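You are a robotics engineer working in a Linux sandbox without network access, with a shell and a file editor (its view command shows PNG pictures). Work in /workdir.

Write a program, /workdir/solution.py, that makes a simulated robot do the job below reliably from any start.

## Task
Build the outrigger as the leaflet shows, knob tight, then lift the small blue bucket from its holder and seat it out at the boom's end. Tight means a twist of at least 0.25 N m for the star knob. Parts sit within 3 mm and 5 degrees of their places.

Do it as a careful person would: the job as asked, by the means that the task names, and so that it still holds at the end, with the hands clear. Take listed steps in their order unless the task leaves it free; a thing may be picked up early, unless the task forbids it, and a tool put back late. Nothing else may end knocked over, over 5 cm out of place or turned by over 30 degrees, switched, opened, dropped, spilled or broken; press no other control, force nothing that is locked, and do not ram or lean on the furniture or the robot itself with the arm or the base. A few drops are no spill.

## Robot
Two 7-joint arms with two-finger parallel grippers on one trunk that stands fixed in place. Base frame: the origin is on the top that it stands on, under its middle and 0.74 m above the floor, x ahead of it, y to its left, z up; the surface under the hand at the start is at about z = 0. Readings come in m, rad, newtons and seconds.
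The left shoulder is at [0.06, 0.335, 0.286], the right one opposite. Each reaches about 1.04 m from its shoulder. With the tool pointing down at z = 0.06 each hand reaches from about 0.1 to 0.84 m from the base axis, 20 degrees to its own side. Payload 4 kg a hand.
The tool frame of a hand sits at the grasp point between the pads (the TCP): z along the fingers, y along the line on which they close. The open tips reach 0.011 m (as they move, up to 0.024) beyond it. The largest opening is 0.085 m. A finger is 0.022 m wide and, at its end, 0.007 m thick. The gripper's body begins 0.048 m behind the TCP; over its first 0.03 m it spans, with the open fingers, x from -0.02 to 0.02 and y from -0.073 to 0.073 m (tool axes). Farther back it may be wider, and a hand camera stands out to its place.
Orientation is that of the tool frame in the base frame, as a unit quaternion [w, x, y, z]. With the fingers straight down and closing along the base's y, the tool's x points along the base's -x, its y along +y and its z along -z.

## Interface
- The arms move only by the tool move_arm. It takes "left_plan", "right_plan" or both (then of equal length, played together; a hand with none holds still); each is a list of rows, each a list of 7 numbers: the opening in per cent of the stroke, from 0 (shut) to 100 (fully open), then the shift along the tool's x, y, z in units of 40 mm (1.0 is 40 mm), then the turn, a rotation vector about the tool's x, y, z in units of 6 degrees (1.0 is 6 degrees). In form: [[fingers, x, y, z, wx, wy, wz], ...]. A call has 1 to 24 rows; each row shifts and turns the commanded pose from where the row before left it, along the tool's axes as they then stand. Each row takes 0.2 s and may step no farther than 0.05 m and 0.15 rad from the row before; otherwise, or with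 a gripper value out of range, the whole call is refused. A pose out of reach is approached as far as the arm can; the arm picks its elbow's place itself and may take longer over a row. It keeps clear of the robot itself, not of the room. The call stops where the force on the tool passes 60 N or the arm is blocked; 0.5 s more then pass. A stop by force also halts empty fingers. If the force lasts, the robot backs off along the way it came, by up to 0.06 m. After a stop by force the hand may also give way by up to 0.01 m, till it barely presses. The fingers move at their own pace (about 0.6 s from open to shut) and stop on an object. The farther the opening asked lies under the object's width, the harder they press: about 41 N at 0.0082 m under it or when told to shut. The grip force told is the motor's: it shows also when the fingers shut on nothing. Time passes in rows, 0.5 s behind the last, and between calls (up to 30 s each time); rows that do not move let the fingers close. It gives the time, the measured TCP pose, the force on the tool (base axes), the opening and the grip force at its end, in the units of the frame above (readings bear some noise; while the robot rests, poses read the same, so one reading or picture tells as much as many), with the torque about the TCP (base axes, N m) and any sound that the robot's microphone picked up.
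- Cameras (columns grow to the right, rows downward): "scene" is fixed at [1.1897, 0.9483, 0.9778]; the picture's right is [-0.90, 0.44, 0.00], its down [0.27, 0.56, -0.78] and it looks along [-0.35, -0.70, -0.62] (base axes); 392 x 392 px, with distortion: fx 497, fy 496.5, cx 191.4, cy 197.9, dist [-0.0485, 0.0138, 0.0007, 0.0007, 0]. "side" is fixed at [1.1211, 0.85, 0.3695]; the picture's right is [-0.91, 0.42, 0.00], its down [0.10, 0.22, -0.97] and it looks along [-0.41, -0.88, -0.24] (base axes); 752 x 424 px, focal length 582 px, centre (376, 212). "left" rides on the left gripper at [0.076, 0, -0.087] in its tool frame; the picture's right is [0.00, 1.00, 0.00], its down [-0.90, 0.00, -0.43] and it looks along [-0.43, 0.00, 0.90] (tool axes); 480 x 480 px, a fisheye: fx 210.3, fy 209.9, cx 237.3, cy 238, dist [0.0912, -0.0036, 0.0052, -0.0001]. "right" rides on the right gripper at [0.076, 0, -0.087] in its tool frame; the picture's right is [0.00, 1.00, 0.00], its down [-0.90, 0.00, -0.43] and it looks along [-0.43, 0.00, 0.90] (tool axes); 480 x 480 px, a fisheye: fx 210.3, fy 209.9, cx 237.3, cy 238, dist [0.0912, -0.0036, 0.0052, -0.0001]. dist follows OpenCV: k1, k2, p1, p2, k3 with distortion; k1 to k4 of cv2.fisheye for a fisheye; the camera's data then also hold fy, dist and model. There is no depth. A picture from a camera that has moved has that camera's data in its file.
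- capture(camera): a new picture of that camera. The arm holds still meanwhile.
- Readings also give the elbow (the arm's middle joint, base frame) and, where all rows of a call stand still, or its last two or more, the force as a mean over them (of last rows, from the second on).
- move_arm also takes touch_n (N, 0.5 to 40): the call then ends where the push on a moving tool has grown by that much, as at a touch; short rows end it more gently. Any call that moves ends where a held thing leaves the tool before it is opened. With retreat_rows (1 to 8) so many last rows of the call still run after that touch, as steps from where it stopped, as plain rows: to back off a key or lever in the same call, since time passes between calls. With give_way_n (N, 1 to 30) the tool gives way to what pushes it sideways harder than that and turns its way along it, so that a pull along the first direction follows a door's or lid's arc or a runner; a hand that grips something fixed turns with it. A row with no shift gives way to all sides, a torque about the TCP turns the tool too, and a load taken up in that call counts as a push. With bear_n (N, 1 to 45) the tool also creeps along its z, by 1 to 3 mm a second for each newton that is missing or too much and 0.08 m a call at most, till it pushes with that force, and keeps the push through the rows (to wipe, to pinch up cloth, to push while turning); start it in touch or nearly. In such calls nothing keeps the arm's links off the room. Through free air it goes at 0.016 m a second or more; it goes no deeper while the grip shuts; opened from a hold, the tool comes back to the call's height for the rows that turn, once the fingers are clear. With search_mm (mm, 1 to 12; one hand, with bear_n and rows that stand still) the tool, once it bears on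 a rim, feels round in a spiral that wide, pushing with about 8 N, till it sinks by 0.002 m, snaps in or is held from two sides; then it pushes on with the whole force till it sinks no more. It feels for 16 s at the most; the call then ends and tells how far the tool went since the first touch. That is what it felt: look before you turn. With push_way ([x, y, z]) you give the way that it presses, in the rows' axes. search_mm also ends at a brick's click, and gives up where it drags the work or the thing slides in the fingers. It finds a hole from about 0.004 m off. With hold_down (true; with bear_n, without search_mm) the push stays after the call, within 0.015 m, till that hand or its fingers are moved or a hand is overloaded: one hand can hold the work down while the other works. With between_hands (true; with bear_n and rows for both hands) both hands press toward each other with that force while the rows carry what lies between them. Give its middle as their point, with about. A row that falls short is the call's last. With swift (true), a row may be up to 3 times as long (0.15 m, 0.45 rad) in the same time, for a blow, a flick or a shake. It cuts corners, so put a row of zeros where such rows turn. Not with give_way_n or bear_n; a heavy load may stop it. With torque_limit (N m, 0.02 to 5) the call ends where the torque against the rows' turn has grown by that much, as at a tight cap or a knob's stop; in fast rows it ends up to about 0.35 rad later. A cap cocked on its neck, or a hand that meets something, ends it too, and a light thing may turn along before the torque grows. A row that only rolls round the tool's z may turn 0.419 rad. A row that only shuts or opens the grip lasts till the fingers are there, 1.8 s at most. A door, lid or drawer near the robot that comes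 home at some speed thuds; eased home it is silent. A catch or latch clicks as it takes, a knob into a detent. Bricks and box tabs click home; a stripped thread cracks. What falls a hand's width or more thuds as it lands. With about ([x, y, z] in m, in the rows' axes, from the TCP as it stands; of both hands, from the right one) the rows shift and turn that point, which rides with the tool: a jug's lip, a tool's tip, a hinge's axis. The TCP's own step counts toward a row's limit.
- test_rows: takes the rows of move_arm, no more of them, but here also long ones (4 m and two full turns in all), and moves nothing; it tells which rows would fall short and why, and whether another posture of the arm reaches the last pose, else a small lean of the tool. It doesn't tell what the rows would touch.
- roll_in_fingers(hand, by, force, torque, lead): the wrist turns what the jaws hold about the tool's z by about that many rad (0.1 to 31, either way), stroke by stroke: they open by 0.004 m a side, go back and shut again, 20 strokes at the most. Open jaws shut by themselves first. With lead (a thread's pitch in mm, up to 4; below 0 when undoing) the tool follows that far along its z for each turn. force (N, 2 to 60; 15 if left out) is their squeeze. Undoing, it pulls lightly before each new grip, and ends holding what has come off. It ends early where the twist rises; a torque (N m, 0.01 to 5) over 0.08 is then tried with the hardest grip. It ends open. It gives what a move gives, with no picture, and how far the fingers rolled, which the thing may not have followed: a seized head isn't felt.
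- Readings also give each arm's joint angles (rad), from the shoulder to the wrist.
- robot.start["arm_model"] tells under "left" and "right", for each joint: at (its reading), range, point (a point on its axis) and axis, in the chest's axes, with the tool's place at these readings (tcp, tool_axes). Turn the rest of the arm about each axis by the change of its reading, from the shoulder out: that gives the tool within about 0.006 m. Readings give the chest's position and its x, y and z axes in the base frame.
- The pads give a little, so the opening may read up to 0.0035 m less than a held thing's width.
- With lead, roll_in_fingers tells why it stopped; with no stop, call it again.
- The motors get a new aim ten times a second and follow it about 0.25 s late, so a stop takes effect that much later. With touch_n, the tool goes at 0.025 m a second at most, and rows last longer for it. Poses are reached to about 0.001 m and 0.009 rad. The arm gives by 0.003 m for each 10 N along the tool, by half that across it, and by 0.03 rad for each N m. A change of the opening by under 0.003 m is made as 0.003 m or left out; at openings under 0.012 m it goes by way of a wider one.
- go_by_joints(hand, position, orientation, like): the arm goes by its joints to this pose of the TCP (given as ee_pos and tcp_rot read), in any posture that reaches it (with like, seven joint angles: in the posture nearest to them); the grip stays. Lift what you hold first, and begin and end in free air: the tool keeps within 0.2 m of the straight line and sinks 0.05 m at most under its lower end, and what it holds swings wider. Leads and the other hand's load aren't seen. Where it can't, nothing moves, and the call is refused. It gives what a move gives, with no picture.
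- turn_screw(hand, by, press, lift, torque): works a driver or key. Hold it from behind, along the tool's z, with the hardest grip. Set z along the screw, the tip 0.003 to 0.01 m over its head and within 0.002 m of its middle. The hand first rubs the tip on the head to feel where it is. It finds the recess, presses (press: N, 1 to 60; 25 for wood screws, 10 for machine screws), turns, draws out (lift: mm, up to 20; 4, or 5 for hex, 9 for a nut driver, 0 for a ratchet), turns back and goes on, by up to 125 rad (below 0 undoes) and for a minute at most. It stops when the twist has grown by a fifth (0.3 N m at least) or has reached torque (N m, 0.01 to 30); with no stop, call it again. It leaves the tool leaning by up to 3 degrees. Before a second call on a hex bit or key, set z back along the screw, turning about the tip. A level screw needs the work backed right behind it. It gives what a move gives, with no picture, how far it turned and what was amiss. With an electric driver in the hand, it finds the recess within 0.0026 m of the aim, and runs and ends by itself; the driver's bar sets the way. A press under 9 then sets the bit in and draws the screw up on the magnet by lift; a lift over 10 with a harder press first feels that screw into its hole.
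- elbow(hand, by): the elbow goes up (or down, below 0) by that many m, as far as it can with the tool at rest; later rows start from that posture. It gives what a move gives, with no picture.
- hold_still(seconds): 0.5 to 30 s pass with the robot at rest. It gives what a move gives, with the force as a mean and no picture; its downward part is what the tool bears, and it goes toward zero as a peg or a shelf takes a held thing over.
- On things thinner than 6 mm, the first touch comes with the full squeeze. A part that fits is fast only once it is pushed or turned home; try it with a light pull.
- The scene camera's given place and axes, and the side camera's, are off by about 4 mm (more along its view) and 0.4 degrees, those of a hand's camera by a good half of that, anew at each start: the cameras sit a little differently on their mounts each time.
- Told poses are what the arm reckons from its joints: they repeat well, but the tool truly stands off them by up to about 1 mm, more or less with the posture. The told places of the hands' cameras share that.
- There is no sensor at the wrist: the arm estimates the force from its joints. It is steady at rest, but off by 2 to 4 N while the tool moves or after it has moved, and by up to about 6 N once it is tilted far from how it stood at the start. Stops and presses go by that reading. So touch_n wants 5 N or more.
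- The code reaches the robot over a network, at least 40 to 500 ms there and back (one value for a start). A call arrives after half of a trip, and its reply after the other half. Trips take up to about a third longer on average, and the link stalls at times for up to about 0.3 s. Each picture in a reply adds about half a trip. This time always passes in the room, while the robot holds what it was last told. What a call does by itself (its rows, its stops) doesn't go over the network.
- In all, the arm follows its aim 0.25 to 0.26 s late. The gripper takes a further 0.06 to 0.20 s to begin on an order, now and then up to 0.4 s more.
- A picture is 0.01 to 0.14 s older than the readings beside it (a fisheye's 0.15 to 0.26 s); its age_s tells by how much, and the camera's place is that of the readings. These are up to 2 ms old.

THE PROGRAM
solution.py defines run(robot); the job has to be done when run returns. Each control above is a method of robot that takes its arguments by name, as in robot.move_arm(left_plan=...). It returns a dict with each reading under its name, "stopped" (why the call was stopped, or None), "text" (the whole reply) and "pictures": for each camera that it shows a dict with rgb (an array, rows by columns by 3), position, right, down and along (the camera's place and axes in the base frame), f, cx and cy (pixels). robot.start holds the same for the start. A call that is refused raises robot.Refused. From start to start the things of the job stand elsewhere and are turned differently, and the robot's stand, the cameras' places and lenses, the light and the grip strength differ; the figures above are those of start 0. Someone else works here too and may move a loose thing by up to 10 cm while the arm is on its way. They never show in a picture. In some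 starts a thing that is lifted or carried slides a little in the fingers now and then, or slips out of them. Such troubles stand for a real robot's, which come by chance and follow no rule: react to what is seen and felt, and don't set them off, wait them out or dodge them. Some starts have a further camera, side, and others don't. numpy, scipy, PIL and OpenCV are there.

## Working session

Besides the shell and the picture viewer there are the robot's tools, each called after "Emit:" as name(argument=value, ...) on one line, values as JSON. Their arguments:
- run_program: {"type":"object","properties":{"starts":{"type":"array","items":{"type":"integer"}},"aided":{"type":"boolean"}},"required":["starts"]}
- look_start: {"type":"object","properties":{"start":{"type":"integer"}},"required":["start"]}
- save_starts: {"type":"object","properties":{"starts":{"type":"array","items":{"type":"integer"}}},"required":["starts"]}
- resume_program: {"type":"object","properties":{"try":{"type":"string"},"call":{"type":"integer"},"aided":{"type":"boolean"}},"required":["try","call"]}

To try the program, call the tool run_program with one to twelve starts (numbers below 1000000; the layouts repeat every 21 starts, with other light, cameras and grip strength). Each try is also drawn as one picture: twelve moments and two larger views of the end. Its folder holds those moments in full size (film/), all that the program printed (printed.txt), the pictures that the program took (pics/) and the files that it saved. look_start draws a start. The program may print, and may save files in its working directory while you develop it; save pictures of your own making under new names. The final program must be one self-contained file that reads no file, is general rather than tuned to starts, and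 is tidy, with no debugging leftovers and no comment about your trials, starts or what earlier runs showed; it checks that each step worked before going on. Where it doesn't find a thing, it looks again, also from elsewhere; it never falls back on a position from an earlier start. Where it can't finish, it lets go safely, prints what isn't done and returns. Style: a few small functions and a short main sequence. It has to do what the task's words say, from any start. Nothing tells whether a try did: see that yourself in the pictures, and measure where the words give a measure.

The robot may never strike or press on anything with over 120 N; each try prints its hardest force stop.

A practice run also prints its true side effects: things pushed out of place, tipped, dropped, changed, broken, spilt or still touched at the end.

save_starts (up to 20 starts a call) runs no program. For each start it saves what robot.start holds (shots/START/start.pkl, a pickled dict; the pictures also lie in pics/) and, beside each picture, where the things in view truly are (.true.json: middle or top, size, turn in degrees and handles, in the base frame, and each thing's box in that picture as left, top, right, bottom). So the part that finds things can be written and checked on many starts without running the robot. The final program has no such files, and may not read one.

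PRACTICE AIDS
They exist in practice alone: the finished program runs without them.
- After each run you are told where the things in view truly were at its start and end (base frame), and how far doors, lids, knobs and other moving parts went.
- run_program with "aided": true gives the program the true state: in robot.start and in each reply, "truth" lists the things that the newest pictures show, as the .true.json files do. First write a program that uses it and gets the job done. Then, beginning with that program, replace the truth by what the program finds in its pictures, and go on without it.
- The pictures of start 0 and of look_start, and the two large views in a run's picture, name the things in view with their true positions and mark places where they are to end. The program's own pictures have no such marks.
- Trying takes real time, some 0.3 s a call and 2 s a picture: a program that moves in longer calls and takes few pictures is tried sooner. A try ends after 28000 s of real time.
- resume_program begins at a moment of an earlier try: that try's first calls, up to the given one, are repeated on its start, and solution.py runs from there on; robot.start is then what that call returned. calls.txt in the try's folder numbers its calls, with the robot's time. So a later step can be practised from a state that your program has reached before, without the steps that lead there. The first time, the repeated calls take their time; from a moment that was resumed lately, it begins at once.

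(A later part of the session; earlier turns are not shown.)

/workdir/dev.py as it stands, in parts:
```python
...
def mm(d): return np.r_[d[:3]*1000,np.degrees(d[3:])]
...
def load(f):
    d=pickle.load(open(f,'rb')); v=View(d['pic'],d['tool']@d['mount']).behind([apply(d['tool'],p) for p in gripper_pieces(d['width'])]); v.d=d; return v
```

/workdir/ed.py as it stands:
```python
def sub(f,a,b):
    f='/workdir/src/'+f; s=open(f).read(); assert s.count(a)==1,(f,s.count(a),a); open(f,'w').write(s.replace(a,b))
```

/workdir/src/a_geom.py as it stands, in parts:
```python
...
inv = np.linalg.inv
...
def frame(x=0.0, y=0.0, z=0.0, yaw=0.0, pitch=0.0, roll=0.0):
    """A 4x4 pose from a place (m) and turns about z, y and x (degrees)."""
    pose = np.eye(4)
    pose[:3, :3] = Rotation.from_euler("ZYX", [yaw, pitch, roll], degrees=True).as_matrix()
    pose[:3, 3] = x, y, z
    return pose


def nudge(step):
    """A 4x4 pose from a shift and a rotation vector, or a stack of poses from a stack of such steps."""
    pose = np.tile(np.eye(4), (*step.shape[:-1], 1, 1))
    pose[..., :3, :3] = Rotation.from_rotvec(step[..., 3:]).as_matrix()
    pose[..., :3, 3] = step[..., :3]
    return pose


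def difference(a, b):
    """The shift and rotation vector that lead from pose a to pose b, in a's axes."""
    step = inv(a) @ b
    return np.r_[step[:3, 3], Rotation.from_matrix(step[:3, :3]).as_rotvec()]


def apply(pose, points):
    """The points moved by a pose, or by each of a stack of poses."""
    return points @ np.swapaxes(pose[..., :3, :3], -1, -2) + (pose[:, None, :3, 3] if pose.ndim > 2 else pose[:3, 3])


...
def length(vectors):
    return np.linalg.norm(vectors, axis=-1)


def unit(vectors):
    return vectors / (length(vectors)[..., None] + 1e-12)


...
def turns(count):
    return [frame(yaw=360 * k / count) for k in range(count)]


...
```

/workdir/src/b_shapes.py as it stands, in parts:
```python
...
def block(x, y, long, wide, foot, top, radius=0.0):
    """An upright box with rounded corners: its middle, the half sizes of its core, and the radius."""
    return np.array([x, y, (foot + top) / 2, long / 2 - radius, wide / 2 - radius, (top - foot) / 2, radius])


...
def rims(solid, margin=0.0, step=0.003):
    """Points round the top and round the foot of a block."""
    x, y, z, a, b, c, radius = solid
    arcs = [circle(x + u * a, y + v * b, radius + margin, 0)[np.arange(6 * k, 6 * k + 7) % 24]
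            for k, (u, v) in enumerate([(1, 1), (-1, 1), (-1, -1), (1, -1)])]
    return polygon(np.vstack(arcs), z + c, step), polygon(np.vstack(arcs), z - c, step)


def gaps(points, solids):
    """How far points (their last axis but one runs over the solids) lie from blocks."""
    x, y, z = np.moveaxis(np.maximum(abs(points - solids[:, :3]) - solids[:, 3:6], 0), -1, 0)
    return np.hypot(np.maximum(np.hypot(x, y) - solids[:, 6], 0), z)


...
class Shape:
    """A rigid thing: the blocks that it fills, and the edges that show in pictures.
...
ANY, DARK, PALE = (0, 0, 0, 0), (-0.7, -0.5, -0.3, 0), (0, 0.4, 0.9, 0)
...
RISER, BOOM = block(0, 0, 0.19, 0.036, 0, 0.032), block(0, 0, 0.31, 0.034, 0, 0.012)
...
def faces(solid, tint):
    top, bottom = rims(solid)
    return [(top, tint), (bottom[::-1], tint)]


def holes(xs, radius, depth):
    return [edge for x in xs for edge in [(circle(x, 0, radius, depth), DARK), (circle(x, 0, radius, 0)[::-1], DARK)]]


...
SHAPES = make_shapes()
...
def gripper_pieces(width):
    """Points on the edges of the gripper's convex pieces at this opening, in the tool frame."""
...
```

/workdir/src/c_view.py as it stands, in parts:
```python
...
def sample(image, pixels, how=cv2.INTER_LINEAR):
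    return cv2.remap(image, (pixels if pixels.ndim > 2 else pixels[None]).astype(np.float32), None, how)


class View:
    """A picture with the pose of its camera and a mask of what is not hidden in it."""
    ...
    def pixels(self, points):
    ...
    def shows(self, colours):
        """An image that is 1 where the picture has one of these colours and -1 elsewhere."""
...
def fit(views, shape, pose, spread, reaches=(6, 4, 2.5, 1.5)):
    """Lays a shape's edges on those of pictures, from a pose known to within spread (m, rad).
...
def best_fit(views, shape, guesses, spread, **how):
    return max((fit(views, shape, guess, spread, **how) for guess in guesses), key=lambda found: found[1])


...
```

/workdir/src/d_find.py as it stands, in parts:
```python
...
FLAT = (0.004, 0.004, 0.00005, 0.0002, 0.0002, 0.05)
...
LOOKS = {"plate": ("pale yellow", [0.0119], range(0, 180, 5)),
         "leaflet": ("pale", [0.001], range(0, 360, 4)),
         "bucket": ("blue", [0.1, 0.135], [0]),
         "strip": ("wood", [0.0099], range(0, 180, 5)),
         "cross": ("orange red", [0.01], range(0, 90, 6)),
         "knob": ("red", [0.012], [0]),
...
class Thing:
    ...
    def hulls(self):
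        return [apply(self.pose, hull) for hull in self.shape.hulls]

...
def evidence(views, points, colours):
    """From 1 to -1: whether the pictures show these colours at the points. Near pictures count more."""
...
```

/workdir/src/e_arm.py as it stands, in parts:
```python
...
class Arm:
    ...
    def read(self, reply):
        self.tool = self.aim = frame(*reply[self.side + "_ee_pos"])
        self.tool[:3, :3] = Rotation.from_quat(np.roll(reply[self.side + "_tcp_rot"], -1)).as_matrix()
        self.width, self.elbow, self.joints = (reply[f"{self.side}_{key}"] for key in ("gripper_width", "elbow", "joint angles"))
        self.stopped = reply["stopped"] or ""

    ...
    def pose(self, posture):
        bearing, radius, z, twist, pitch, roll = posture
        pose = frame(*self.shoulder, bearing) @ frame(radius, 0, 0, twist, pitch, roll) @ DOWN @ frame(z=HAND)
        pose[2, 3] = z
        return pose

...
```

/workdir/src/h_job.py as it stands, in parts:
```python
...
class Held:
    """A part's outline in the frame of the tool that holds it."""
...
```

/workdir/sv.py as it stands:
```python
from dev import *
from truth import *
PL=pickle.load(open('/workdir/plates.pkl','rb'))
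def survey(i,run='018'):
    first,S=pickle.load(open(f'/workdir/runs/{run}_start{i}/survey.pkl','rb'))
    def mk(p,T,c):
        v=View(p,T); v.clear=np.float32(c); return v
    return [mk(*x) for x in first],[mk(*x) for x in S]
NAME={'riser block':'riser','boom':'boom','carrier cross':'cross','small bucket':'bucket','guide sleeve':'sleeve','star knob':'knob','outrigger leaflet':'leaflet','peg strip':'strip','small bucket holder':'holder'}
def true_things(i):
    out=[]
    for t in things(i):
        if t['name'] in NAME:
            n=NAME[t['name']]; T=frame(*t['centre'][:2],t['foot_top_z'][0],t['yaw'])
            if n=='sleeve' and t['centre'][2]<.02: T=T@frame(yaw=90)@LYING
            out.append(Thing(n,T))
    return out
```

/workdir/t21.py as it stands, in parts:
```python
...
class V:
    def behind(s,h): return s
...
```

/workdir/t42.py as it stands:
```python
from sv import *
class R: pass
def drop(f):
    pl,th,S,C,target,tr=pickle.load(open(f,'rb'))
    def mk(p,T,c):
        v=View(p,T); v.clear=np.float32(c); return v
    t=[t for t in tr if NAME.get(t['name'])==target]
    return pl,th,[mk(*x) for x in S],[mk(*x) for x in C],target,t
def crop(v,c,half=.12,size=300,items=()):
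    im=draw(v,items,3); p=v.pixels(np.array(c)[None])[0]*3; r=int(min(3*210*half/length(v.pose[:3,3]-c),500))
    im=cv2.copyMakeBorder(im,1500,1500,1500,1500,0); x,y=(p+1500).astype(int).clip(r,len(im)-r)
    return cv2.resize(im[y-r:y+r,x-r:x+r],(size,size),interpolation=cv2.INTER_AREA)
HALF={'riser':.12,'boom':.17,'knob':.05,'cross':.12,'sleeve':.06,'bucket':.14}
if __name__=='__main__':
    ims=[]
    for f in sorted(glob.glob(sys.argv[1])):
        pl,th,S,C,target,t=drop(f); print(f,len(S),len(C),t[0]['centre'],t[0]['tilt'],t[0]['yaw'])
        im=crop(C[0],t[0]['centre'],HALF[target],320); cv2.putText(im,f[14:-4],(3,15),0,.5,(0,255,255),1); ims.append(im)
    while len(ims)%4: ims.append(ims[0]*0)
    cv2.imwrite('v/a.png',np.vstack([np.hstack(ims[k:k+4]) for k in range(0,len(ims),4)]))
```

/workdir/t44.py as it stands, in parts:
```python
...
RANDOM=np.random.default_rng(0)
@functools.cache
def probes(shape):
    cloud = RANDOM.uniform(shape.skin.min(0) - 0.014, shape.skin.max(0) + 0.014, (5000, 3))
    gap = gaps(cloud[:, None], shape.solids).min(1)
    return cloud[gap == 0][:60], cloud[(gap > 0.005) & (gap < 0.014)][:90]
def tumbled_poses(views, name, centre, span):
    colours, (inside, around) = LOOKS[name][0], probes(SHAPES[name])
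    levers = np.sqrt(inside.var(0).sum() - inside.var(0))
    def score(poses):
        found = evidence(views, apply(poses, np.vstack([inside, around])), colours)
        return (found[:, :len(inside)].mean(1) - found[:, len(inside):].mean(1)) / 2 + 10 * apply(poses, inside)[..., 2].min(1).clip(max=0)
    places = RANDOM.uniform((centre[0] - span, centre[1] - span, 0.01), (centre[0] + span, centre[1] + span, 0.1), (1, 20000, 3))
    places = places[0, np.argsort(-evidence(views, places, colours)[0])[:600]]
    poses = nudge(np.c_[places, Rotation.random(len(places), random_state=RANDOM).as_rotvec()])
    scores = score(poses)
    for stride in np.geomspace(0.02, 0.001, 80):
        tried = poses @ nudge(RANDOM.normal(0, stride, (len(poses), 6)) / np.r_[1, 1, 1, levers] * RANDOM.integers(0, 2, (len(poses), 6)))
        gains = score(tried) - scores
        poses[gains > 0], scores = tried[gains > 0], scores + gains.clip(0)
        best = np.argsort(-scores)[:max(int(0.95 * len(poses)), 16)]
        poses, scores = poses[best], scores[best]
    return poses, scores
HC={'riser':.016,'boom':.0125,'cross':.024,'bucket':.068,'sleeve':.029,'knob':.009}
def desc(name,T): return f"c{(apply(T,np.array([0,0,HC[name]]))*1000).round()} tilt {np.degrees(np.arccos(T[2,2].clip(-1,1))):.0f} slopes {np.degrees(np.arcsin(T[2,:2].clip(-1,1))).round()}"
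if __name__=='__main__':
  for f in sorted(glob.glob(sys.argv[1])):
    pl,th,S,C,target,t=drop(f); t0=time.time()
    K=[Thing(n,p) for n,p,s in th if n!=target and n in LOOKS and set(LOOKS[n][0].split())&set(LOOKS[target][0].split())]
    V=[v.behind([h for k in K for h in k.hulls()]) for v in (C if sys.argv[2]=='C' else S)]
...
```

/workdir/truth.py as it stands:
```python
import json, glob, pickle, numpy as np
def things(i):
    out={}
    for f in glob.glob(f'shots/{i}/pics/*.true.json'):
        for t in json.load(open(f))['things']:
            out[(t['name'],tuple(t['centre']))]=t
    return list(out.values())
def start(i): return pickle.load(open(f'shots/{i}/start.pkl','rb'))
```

```bash
cd /workdir && python3 - <<'E'
s=open('t44.py').read()
a=s.index('@functools.cache'); b=s.index('HC=')
s=s[:a]+'''@functools.cache
def surface(shape):
    def gap(points):
        return gaps(points[:, None], shape.solids).min(1)
    cloud = RANDOM.uniform(shape.skin.min(0) - 0.001, shape.skin.max(0) + 0.001, (40000, 3))
    points = cloud[abs(gap(cloud) - 0.0004) < 0.0004][:300]
    return points, unit(np.transpose([gap(points + 1e-4 * axis) - gap(points) for axis in np.eye(3)]))
def tumbled_poses(views, name, centre, span):
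    colours, (points, normals) = LOOKS[name][0], surface(SHAPES[name])
    images, levers = [view.shows(colours) * view.clear for view in views], np.sqrt(points.var(0).sum() - points.var(0))
    def score(poses):
        total, placed = 0, apply(poses, points)
        for view, image in zip(views, images):
            rays = apply(inv(poses), view.pose[None, :3, 3]) - points
            total += (sample(image, view.pixels(placed)) * (rays * normals).sum(2).clip(0) / length(rays) ** 3).mean(1)
        return total / (1 - 50 * placed[..., 2].min(1).clip(max=0))
    places = RANDOM.uniform((centre[0] - span, centre[1] - span, 0.01), (centre[0] + span, centre[1] + span, 0.1), (1, 20000, 3))
    places = places[0, np.argsort(-evidence(views, places, colours)[0])[:600]]
    poses = nudge(np.c_[places, Rotation.random(len(places), random_state=RANDOM).as_rotvec()])
    scores = score(poses)
    for stride in np.geomspace(0.02, 0.001, 200):
        tried = poses @ nudge(RANDOM.normal(0, stride, (len(poses), 6)) / np.r_[1, 1, 1, levers] * RANDOM.integers(0, 2, (len(poses), 6)))
        gains = score(tried) - scores
        poses[gains > 0], scores = tried[gains > 0], scores + gains.clip(0)
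        best = np.argsort(-scores)[:max(int(0.97 * len(poses)), 16)]
        poses, scores = poses[best], scores[best]
    return poses, scores
'''+s[b:]
open('t44.py','w').write(s)
E
python3 t44.py 'runs/030*/drop*.pkl' C
```

```text
start126/drop2.pkl true [ 711. -213.   16.] 180 1.4s
    7.50 c[ 713. -214.   29.] tilt 69 slopes [ 2. 69.]
    7.43 c[ 713. -218.   35.] tilt 67 slopes [ 3. 66.]
    7.15 c[ 714. -212.   26.] tilt 55 slopes [ 3. 55.]
start130/drop2.pkl true [467.   5.  28.] 180 1.4s
    8.78 c[467.   4.  30.] tilt 54 slopes [ -4. -54.]
    8.10 c[468.   2.  29.] tilt 62 slopes [ 2. 62.]
    7.80 c[466.   3.  33.] tilt 73 slopes [ 9. 71.]
start130/drop4.pkl true [529.  75.  18.] 90 1.4s
    7.31 c[532.  74.  23.] tilt 89 slopes [ 1. 88.]
    7.19 c[528.  75.  21.] tilt 81 slopes [ -0. -81.]
    6.80 c[528.  76.  35.] tilt 102 slopes [-5. 77.]
start131/drop2.pkl true [ 391. -263.   26.] 172 1.4s
    8.10 c[ 391. -264.   28.] tilt 54 slopes [  1. -54.]
    7.52 c[ 391. -260.   29.] tilt 92 slopes [ -5. -85.]
    7.33 c[ 390. -263.   44.] tilt 80 slopes [ 1. 80.]
start137/drop1.pkl true [512. -81.  73.] 5 1.5s
    9.34 c[513. -81.  75.] tilt 64 slopes [ -9. -63.]
    9.15 c[515. -83.  77.] tilt 92 slopes [ 2. 87.]
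    8.82 c[514. -83.  86.] tilt 73 slopes [ 5. 72.]
start145/drop1.pkl true [504. -43.  18.] 90 1.4s
    7.67 c[506. -47.  29.] tilt 58 slopes [ -1. -58.]
    7.51 c[502. -45.  29.] tilt 82 slopes [ 3. 82.]
    7.30 c[506. -49.  41.] tilt 72 slopes [ 1. 72.]
start147/drop1.pkl true [ 689. -106.    7.] 177 1.4s
    9.93 c[ 687. -103.   15.] tilt 174 slopes [ 2. -6.]
    9.69 c[ 687. -103.   11.] tilt 168 slopes [ 2. 12.]
    8.26 c[684. -99.  25.] tilt 37 slopes [  0. -37.]
start147/drop2.pkl true [ 552. -146.   54.] 16 1.4s
    5.78 c[ 557. -154.   42.] tilt 162 slopes [-12.  14.]
    5.50 c[ 552. -143.   50.] tilt 134 slopes [-15.  43.]
    4.95 c[ 544. -140.   19.] tilt 169 slopes [-1. 11.]
start151/drop1.pkl true [436. -50.  58.] 21 1.4s
    8.31 c[437. -50.  49.] tilt 164 slopes [-15.   6.]
    7.74 c[459. -39.  52.] tilt 149 slopes [12. 29.]
    6.53 c[421. -60.  55.] tilt 154 slopes [12. 22.]
start152/drop1.pkl true [ 475. -278.    7.] 177 1.4s
    18.20 c[ 552. -372.  208.] tilt 71 slopes [ 66. -14.]
    8.95 c[ 475. -282.   13.] tilt 152 slopes [ -1. -28.]
    8.10 c[ 469. -286.   23.] tilt 159 slopes [ -3. -21.]
start166/drop1.pkl true [445.  52.   7.] 177 1.5s
    10.40 c[444.  55.  14.] tilt 159 slopes [ 3. 21.]
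    9.85 c[438.  53.  13.] tilt 149 slopes [ 2. 31.]
    8.54 c[443.  48.  24.] tilt 31 slopes [  2. -31.]
start166/drop2.pkl true [428.  25.   7.] 177 1.4s
    10.22 c[425.  30.  14.] tilt 163 slopes [ 3. 16.]
    9.91 c[423.  25.  14.] tilt 144 slopes [ 1. 36.]
    9.26 c[423.  31.  21.] tilt 174 slopes [ 4. -4.]
start172/drop2.pkl true [ 352. -172.   21.] 124 1.4s
    4.55 c[ 351. -172.   22.] tilt 73 slopes [ 41. -44.]
    4.26 c[ 350. -173.   20.] tilt 130 slopes [-46.  16.]
    3.95 c[ 354. -173.   24.] tilt 128 slopes [51.  5.]
```

```bash
cd /workdir && cat > t45.py <<'E'
from t44 import *
FREE=(0.01,0.01,0.01,0.3,0.3,0.3)
def variants(name):
    middle=frame(z=SHAPES[name].solids[0,2])
    spins=turns(18)[:3] if name=='knob' else turns(2)
    return [middle@frame(roll=r)@s@inv(middle) for r in range(0,360,30) for s in spins]
def solve(V,C,target,c,span=.15):
    sh=SHAPES[target]; poses,sc=tumbled_poses(V,target,c,span)
    R=dict(reaches=(10,6,4,2.5,1.5))
    pose,share=best_fit(C,sh,poses,FREE,**R); s0=share
    res=sorted([fit(C,sh,p@v,FREE,**R) for p in (pose,poses[0]) for v in variants(target)]+[(pose,share)],key=lambda r:-r[1])
    return s0,res
if __name__=='__main__':
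  ims=[]
  for f in sorted(glob.glob(sys.argv[1])):
    pl,th,S,C,target,t=drop(f); t0=time.time()
    K=[Thing(n,p) for n,p,s in th if n!=target and n in LOOKS and set(LOOKS[n][0].split())&set(LOOKS[target][0].split())]
    C=C if sys.argv[2]=='C' else sorted(S,key=lambda v:length(v.pose[:3,3]-t[0]['centre']))[:4]
    V=[v.behind([h for k in K for h in k.hulls()]) for v in C]
    s0,res=solve(V,C,target,np.array(t[0]['centre'])+(.03,-.04,0))
    print(f[9:],'true',np.array(t[0]['centre'])*1000,t[0]['tilt'],f'{time.time()-t0:.1f}s first {s0:.2f}')
    seen=[]
    for p,s in res:
        if all(length(difference(p,q)[3:])>.3 for q in seen) and len(seen)<(3 if target=='boom' else 5):
            if not seen or s<res[0][1]-.04 or target!='riser': print('   ',f'{s:.2f}',desc(target,p))
            seen.append(p)
    ims.append(crop(C[0],t[0]['centre'],HALF[target],300,[(target,res[0][0])]))
  while len(ims)%5: ims.append(ims[0]*0)
  cv2.imwrite('v/a.png',np.vstack([np.hstack(ims[k:k+5]) for k in range(0,len(ims),5)]))
E
sed -i 's|return total / (1 - 50 \* placed\[..., 2\].min(1).clip(max=0))|return total / (1 - 50 * placed[..., 2].min(1).clip(max=0)) * (placed[..., 2].min(1) < 0.1)|' t44.py; python3 t45.py 'runs/030*/drop*.pkl' C
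```

```text
start126/drop2.pkl true [ 711. -213.   16.] 180 3.7s first 0.48
    0.48 c[ 716. -212.   16.] tilt 31 slopes [ 0. 31.]
start130/drop2.pkl true [467.   5.  28.] 180 3.7s first 0.85
    0.86 c[466.   5.  27.] tilt 180 slopes [-0.  0.]
    0.64 c[467.   5.  26.] tilt 91 slopes [ 0. 89.]
start130/drop4.pkl true [529.  75.  18.] 90 3.8s first 0.48
    0.48 c[530.  75.  20.] tilt 92 slopes [-3. 87.]
    0.32 c[537.  83.  10.] tilt 134 slopes [ 1. 46.]
start131/drop2.pkl true [ 391. -263.   26.] 172 4.1s first 0.62
    0.87 c[ 390. -263.   25.] tilt 172 slopes [-5.  7.]
    0.62 c[ 390. -264.   23.] tilt 98 slopes [ 7. 80.]
start137/drop1.pkl true [512. -81.  73.] 5 4.1s first 0.73
    0.96 c[512. -81.  73.] tilt 175 slopes [5. 1.]
    0.73 c[512. -80.  72.] tilt 90 slopes [  5. -85.]
start145/drop1.pkl true [504. -43.  18.] 90 3.7s first 0.52
    0.52 c[500. -47.  19.] tilt 122 slopes [ 2. 58.]
start147/drop1.pkl true [ 689. -106.    7.] 177 4.1s first 0.98
    0.99 c[ 688. -106.    7.] tilt 178 slopes [ 2. -0.]
    0.99 c[ 688. -106.   20.] tilt 2 slopes [2. 0.]
    0.83 c[ 688. -106.    7.] tilt 178 slopes [-2.  0.]Traceback (most recent call last):
  File "/workdir/t45.py", line 20, in <module>
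    s0,res=solve(V,C,target,np.array(t[0]['centre'])+(.03,-.04,0))
           ~~~~~^^^^^^^^^^^^^^^^^^^^^^^^^^^^^^^^^^^^^^^^^^^^^^^^^^
  File "/workdir/t45.py", line 11, in solve
    res=sorted([fit(C,sh,p@v,FREE,**R) for p in (pose,poses[0]) for v in variants(target)]+[(pose,share)],key=lambda r:-r[1])
                ~~~^^^^^^^^^^^^^^^^^^^
  File "/workdir/src/c_view.py", line 108, in fit
    rows = np.vstack([np.zeros((0, 8))] + [edge_rows(view, shape, pose @ nudge(step[:6]), reach) for view in views])
                                           ~~~~~~~~~^^^^^^^^^^^^^^^^^^^^^^^^^^^^^^^^^^^^^^^^^^^^
  File "/workdir/src/c_view.py", line 92, in edge_rows
    shown = sample(view.clear, ends.mean(1))[0] > 0.99
            ~~~~~~^^^^^^^^^^^^^^^^^^^^^^^^^^
  File "/workdir/src/c_view.py", line 22, in sample
    return cv2.remap(image, (pixels if pixels.ndim > 2 else pixels[None]).astype(np.float32), None, how)
           ~~~~~~~~~^^^^^^^^^^^^^^^^^^^^^^^^^^^^^^^^^^^^^^^^^^^^^^^^^^^^^^^^^^^^^^^^^^^^^^^^^^^^^^^^^^^^
cv2.error: OpenCV(4.12.0) /io/opencv/modules/imgproc/src/imgwarp.cpp:1703: error: (-215:Assertion failed) !_map1.empty() in function 'remap'
```

```bash
cd /workdir && python3 - <<'E'
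from ed import sub
sub('c_view.py','''    shown = sample(view.clear, ends.mean(1))[0] > 0.99
    if not shown.any():''','''    shown = len(lines) and sample(view.clear, ends.mean(1))[0] > 0.99
    if not np.any(shown):''')
E
python3 t45.py 'runs/030*/drop*.pkl' C | tail -n +14
```

```text
    0.73 c[512. -80.  72.] tilt 90 slopes [  5. -85.]
start145/drop1.pkl true [504. -43.  18.] 90 3.8s first 0.52
    0.52 c[500. -47.  19.] tilt 122 slopes [ 2. 58.]
start147/drop1.pkl true [ 689. -106.    7.] 177 4.1s first 0.98
    0.99 c[ 688. -106.    7.] tilt 178 slopes [ 2. -0.]
    0.99 c[ 688. -106.   20.] tilt 2 slopes [2. 0.]
    0.83 c[ 688. -106.    7.] tilt 178 slopes [-2.  0.]
start147/drop2.pkl true [ 552. -146.   54.] 16 3.9s first 0.98
    0.98 c[ 552. -146.   53.] tilt 16 slopes [-16.   0.]
    0.98 c[ 554. -149.   41.] tilt 164 slopes [-16.  -0.]
    0.85 c[ 553. -149.   41.] tilt 164 slopes [16.  0.]
start151/drop1.pkl true [436. -50.  58.] 21 4.2s first 0.96
    0.96 c[440. -52.  46.] tilt 159 slopes [-15. -14.]
    0.96 c[435. -50.  58.] tilt 21 slopes [-15.  14.]
    0.80 c[439. -52.  46.] tilt 159 slopes [15. 15.]
start152/drop1.pkl true [ 475. -278.    7.] 177 3.5s first 0.93
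    0.93 c[ 475. -278.    4.] tilt 178 slopes [2. 0.]
    0.93 c[ 474. -279.   17.] tilt 2 slopes [ 2. -0.]
    0.83 c[ 475. -278.    4.] tilt 178 slopes [-2. -0.]
start166/drop1.pkl true [445.  52.   7.] 177 4.1s first 0.98
    0.98 c[445.  52.   6.] tilt 177 slopes [ 3. -0.]
    0.98 c[445.  52.  19.] tilt 3 slopes [3. 0.]
    0.83 c[445.  52.   6.] tilt 177 slopes [-3.  0.]
start166/drop2.pkl true [428.  25.   7.] 177 4.2s first 0.99
    0.99 c[428.  25.  19.] tilt 3 slopes [ 3. -0.]
    0.99 c[428.  25.   6.] tilt 177 slopes [3. 0.]
    0.83 c[428.  25.   6.] tilt 177 slopes [-3.  0.]
start172/drop2.pkl true [ 352. -172.   21.] 124 2.8s first 0.84
    0.84 c[ 352. -172.   20.] tilt 130 slopes [ 33. -32.]
    0.84 c[ 352. -172.   21.] tilt 130 slopes [48. 12.]
    0.83 c[ 352. -172.   21.] tilt 130 slopes [12. 48.]
    0.64 c[ 350. -173.   19.] tilt 58 slopes [ 55. -12.]
    0.64 c[ 350. -173.   19.] tilt 56 slopes [ 13. -52.]
```

View /workdir/v/a.png

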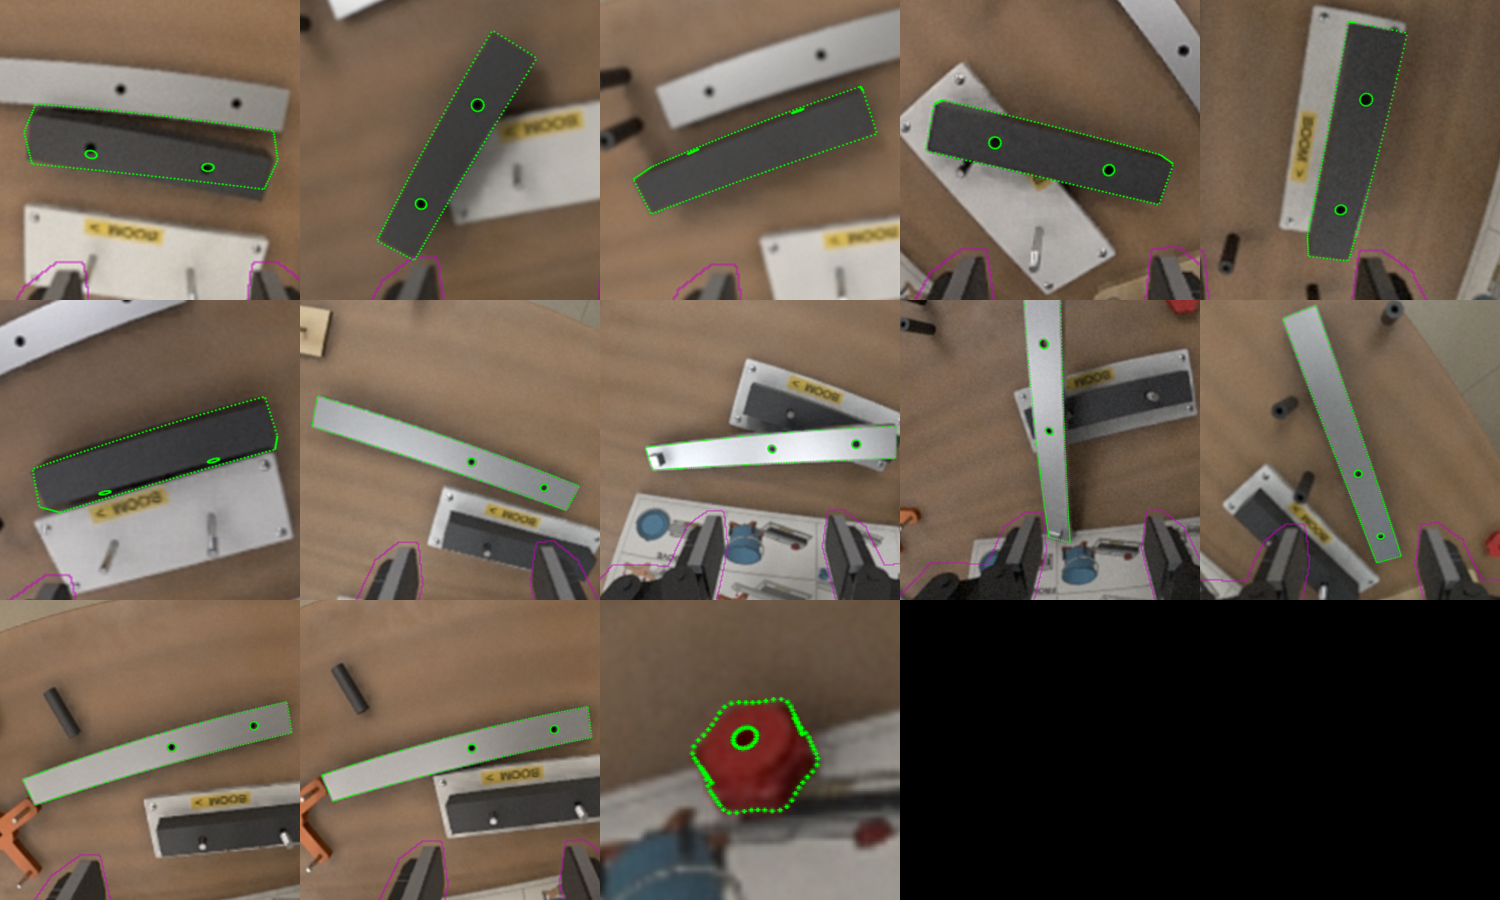

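```bash
cd /workdir && cat > t46.py <<'E'
from t45 import *
def boxfaces(solid,tint):
    x,y,z,a,b,c,_=solid; out=faces(solid,tint)
    for s in (1,-1):
        out.append((apply(frame(x,y,z,roll=90*s),rims(block(0,0,2*a,2*c,0,b))[0]),tint))
        out.append((apply(frame(x,y,z,pitch=90*s),rims(block(0,0,2*c,2*b,0,a))[0]),tint))
    return out
H=holes((-0.045, 0.045), 0.0045, 0.032)
M={'dark':[(rims(RISER),DARK)]+H,'anysil':[(rims(RISER),ANY)]+H,'anyfaces':boxfaces(RISER,ANY)+H,'grey':[(rims(RISER),(-.5,-.3,-.1,-100))]+H,'grey2':[(rims(RISER),(-.3,-.15,0,-150))]+H,'grey3':[(rims(RISER),(-1,-.2,.7,-60))]+H}
for f in sorted(glob.glob('runs/030*/drop*.pkl')):
    pl,th,S,C,target,t=drop(f)
    if target!='riser': continue
    K=[Thing(n,p) for n,p,s in th if n!=target and n in LOOKS and set(LOOKS[n][0].split())&set(LOOKS[target][0].split())]
    V=[v.behind([h for k in K for h in k.hulls()]) for v in C]
    poses,sc=tumbled_poses(V,target,np.array(t[0]['centre'])+(.03,-.04,0),.15)
    print(f[9:],'true',np.array(t[0]['centre'])*1000,t[0]['tilt'])
    for k,e in M.items():
        sh=Shape([RISER],e); R=dict(reaches=(10,6,4,2.5,1.5))
        pose,share=best_fit(C,sh,poses,FREE,**R)
        res=sorted([fit(C,sh,pose@v,FREE,**R) for v in variants(target)[:12:2]]+[(pose,share)],key=lambda r:-r[1])
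        res=sorted(res+[fit(C,sh,p,FREE,reaches=(4,2.5,1.5,1.5)) for p,s in res],key=lambda r:-r[1])
        o=[s for p,s in res if abs(p[:3,2]@res[0][0][:3,2])<.9]
        print('   ',k,f'{res[0][1]:.2f} next {o[0] if o else 0:.2f}',desc(target,res[0][0]))
E
python3 t46.py
```

```text
start126/drop2.pkl true [ 711. -213.   16.] 180
    dark 0.48 next 0.47 c[ 716. -212.   16.] tilt 31 slopes [ 0. 31.]
    anysil 0.52 next 0.52 c[ 717. -215.   29.] tilt 75 slopes [-7. 73.]
    anyfaces 0.78 next 0.52 c[ 710. -212.   16.] tilt 179 slopes [0. 1.]
    grey 0.72 next 0.54 c[ 710. -212.   16.] tilt 180 slopes [-0.  0.]
    grey2 0.68 next 0.52 c[ 710. -212.   15.] tilt 1 slopes [ 0. -1.]
    grey3 0.75 next 0.57 c[ 710. -212.   16.] tilt 180 slopes [-0. -0.]
start130/drop2.pkl true [467.   5.  28.] 180
    dark 0.85 next 0.64 c[466.   5.  27.] tilt 0 slopes [-0. -0.]
    anysil 0.83 next 0.69 c[466.   5.  27.] tilt 0 slopes [ 0. -0.]
    anyfaces 0.80 next 0.58 c[466.   5.  27.] tilt 0 slopes [0. 0.]
    grey 0.87 next 0.63 c[466.   5.  28.] tilt 0 slopes [-0. -0.]
    grey2 0.76 next 0.50 c[466.   5.  27.] tilt 0 slopes [-0.  0.]
    grey3 0.85 next 0.59 c[466.   6.  28.] tilt 1 slopes [-0. -0.]
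start130/drop4.pkl true [529.  75.  18.] 90
    dark 0.48 next 0.33 c[530.  75.  20.] tilt 92 slopes [-3. 87.]
    anysil 0.73 next 0.32 c[529.  75.  16.] tilt 89 slopes [ 0. 89.]
    anyfaces 0.68 next 0.43 c[529.  75.  16.] tilt 90 slopes [ 0. 90.]
    grey 0.57 next 0.52 c[531.  76.  19.] tilt 85 slopes [ 3. 85.]
    grey2 0.57 next 0.42 c[529.  74.  18.] tilt 95 slopes [  3. -84.]
    grey3 0.58 next 0.54 c[530.  75.  21.] tilt 87 slopes [ 3. 86.]
start131/drop2.pkl true [ 391. -263.   26.] 172
    dark 0.87 next 0.62 c[ 390. -263.   25.] tilt 172 slopes [ 5. -7.]
    anysil 0.97 next 0.69 c[ 391. -263.   25.] tilt 172 slopes [-5.  6.]
    anyfaces 0.87 next 0.57 c[ 391. -263.   25.] tilt 172 slopes [-5.  6.]
    grey 0.89 next 0.64 c[ 390. -263.   25.] tilt 171 slopes [-5.  7.]
    grey2 0.86 next 0.60 c[ 390. -263.   25.] tilt 171 slopes [ 5. -8.]
    grey3 0.91 next 0.62 c[ 390. -263.   25.] tilt 171 slopes [-5.  7.]
start137/drop1.pkl true [512. -81.  73.] 5
    dark 0.96 next 0.73 c[512. -81.  73.] tilt 175 slopes [5. 1.]
    anysil 0.95 next 0.74 c[512. -81.  72.] tilt 175 slopes [5. 1.]
    anyfaces 0.84 next 0.52 c[513. -80.  73.] tilt 5 slopes [ 5. -2.]
    grey 0.96 next 0.74 c[512. -81.  72.] tilt 175 slopes [5. 1.]
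    grey2 0.94 next 0.67 c[512. -81.  72.] tilt 5 slopes [ 5. -1.]
    grey3 0.97 next 0.75 c[512. -81.  72.] tilt 5 slopes [ 5. -1.]
start145/drop1.pkl true [504. -43.  18.] 90
    dark 0.56 next 0.52 c[504. -43.  17.] tilt 89 slopes [  0. -89.]
    anysil 0.80 next 0.51 c[504. -43.  17.] tilt 91 slopes [ 0. 89.]
    anyfaces 0.77 next 0.53 c[504. -43.  18.] tilt 90 slopes [ 0. 90.]
    grey 0.60 next 0.49 c[504. -43.  16.] tilt 88 slopes [  0. -88.]
    grey2 0.51 next 0.46 c[498. -47.  18.] tilt 60 slopes [ -0. -60.]
    grey3 0.62 next 0.48 c[504. -43.  17.] tilt 89 slopes [-0. 89.]
```

```bash
cd /workdir && cat t41.py; cat > t47.py <<'E'
from sv import *
def boxfaces(solid,tint):
    x,y,z,a,b,c,_=solid; out=faces(solid,tint)
    for s in (1,-1):
        out.append((apply(frame(x,y,z,roll=90*s),rims(block(0,0,2*a,2*c,0,b))[0]),tint))
        out.append((apply(frame(x,y,z,pitch=90*s),rims(block(0,0,2*c,2*b,0,a))[0]),tint))
    return out
NEW={'riser':Shape([RISER],boxfaces(RISER,ANY)+holes((-0.045, 0.045), 0.0045, 0.032)),'boom':Shape(SHAPES['boom'].solids,boxfaces(BOOM,ANY)+holes((-0.115, -0.025), 0.0045, 0.012))}
if __name__=='__main__':
  for name in NEW:
    R=[];Hh=[]
    for f in sorted(glob.glob('runs/02[789]_*/fit*.pkl')):
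        pic,pose,clear,n,before,after=pickle.load(open(f,'rb'))
        if n!=name: continue
        v=View(pic,pose); v.clear=np.float32(clear)
        a,sa=fit([v],SHAPES[n],before,FLAT); b,sb=fit([v],NEW[n],before,FLAT)
        if sa>.45: R.append([sa,sb,*mm(difference(a,b))[[0,1,5]]])
    R=np.array(R); print(name,len(R),'old/new share mean',R[:,:2].mean(0),'min',R[:,:2].min(0),'diff rms',np.sqrt((R[:,2:]**2).mean(0)),'max',abs(R[:,2:]).max(0))
    for f in sorted(glob.glob('runs/02[789]_*/hold*.pkl')):
        pic,pose,tool,width,n,before,after=pickle.load(open(f,'rb'))
        if n!=name: continue
        v=View(pic,pose).behind([apply(tool,p) for p in gripper_pieces(width)])
        sp=(0.002, 0.0005, 0.002, 0.03, 0.04, 0.01)
        a,sa=fit([v],Held(SHAPES[n],after),tool,sp); b,sb=fit([v],Held(NEW[n],after),tool,sp)
        Hh.append([sa,sb,*mm(difference(a,b))])
    R=np.array(Hh); print('  hold',len(R),'share mean',R[:,:2].mean(0),'min',R[:,:2].min(0),'diff rms',np.sqrt((R[:,2:]**2).mean(0)),'max',abs(R[:,2:]).max(0))
E
python3 t47.py
```

```text
from sv import *
import re
class A: pass
def load_holds(pat):
    for f in sorted(glob.glob(pat)):
        pic,pose,tool,w,name,before,held=pickle.load(open(f,'rb')); k=int(re.search(r'hold(\d+)',f).group(1))
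        line=[l for l in open(os.path.dirname(f)+'/log.txt') if l.startswith(f'hold[{k}]')][0]
        m=re.search(r'ERR \[(.*)\]',line); err=np.array(m.group(1).split(),float) if m else np.zeros(3)
        yield f,View(pic,pose).behind([apply(tool,p) for p in gripper_pieces(w)]),tool,w,name,before,held,err
if __name__=='__main__':
  S=collections.defaultdict(list)
  for f,v,tool,w,name,before,held,err in load_holds('runs/02[89]*/hold*.pkl'):
    s=fit([v],Held(SHAPES[name],held),tool,[1e-5]*6,reaches=(1.5,))[1]
    S[name].append(s)
    if s<.62 or length(err)>3: print(f,name,round(s,2),err)
  for n in S: print(n,len(S[n]),np.percentile(S[n],[0,10,50,90]))
riser 22 old/new share mean [0.86 0.91] min [0.8  0.82] diff rms [0.17 0.02 0.01] max [0.36 0.06 0.03]
  hold 22 share mean [0.94 0.93] min [0.83 0.78] diff rms [0.43 0.01 0.83 0.18 0.44 0.02] max [1.37 0.04 2.59 0.52 1.36 0.05]
boom 33 old/new share mean [0.84 0.8 ] min [0.5  0.38] diff rms [0.72 0.42 0.3 ] max [2.87 1.63 1.17]
  hold 25 share mean [0.89 0.89] min [0.32 0.32] diff rms [0. 0. 0. 0. 0. 0.] max [0. 0. 0. 0. 0. 0.]
```

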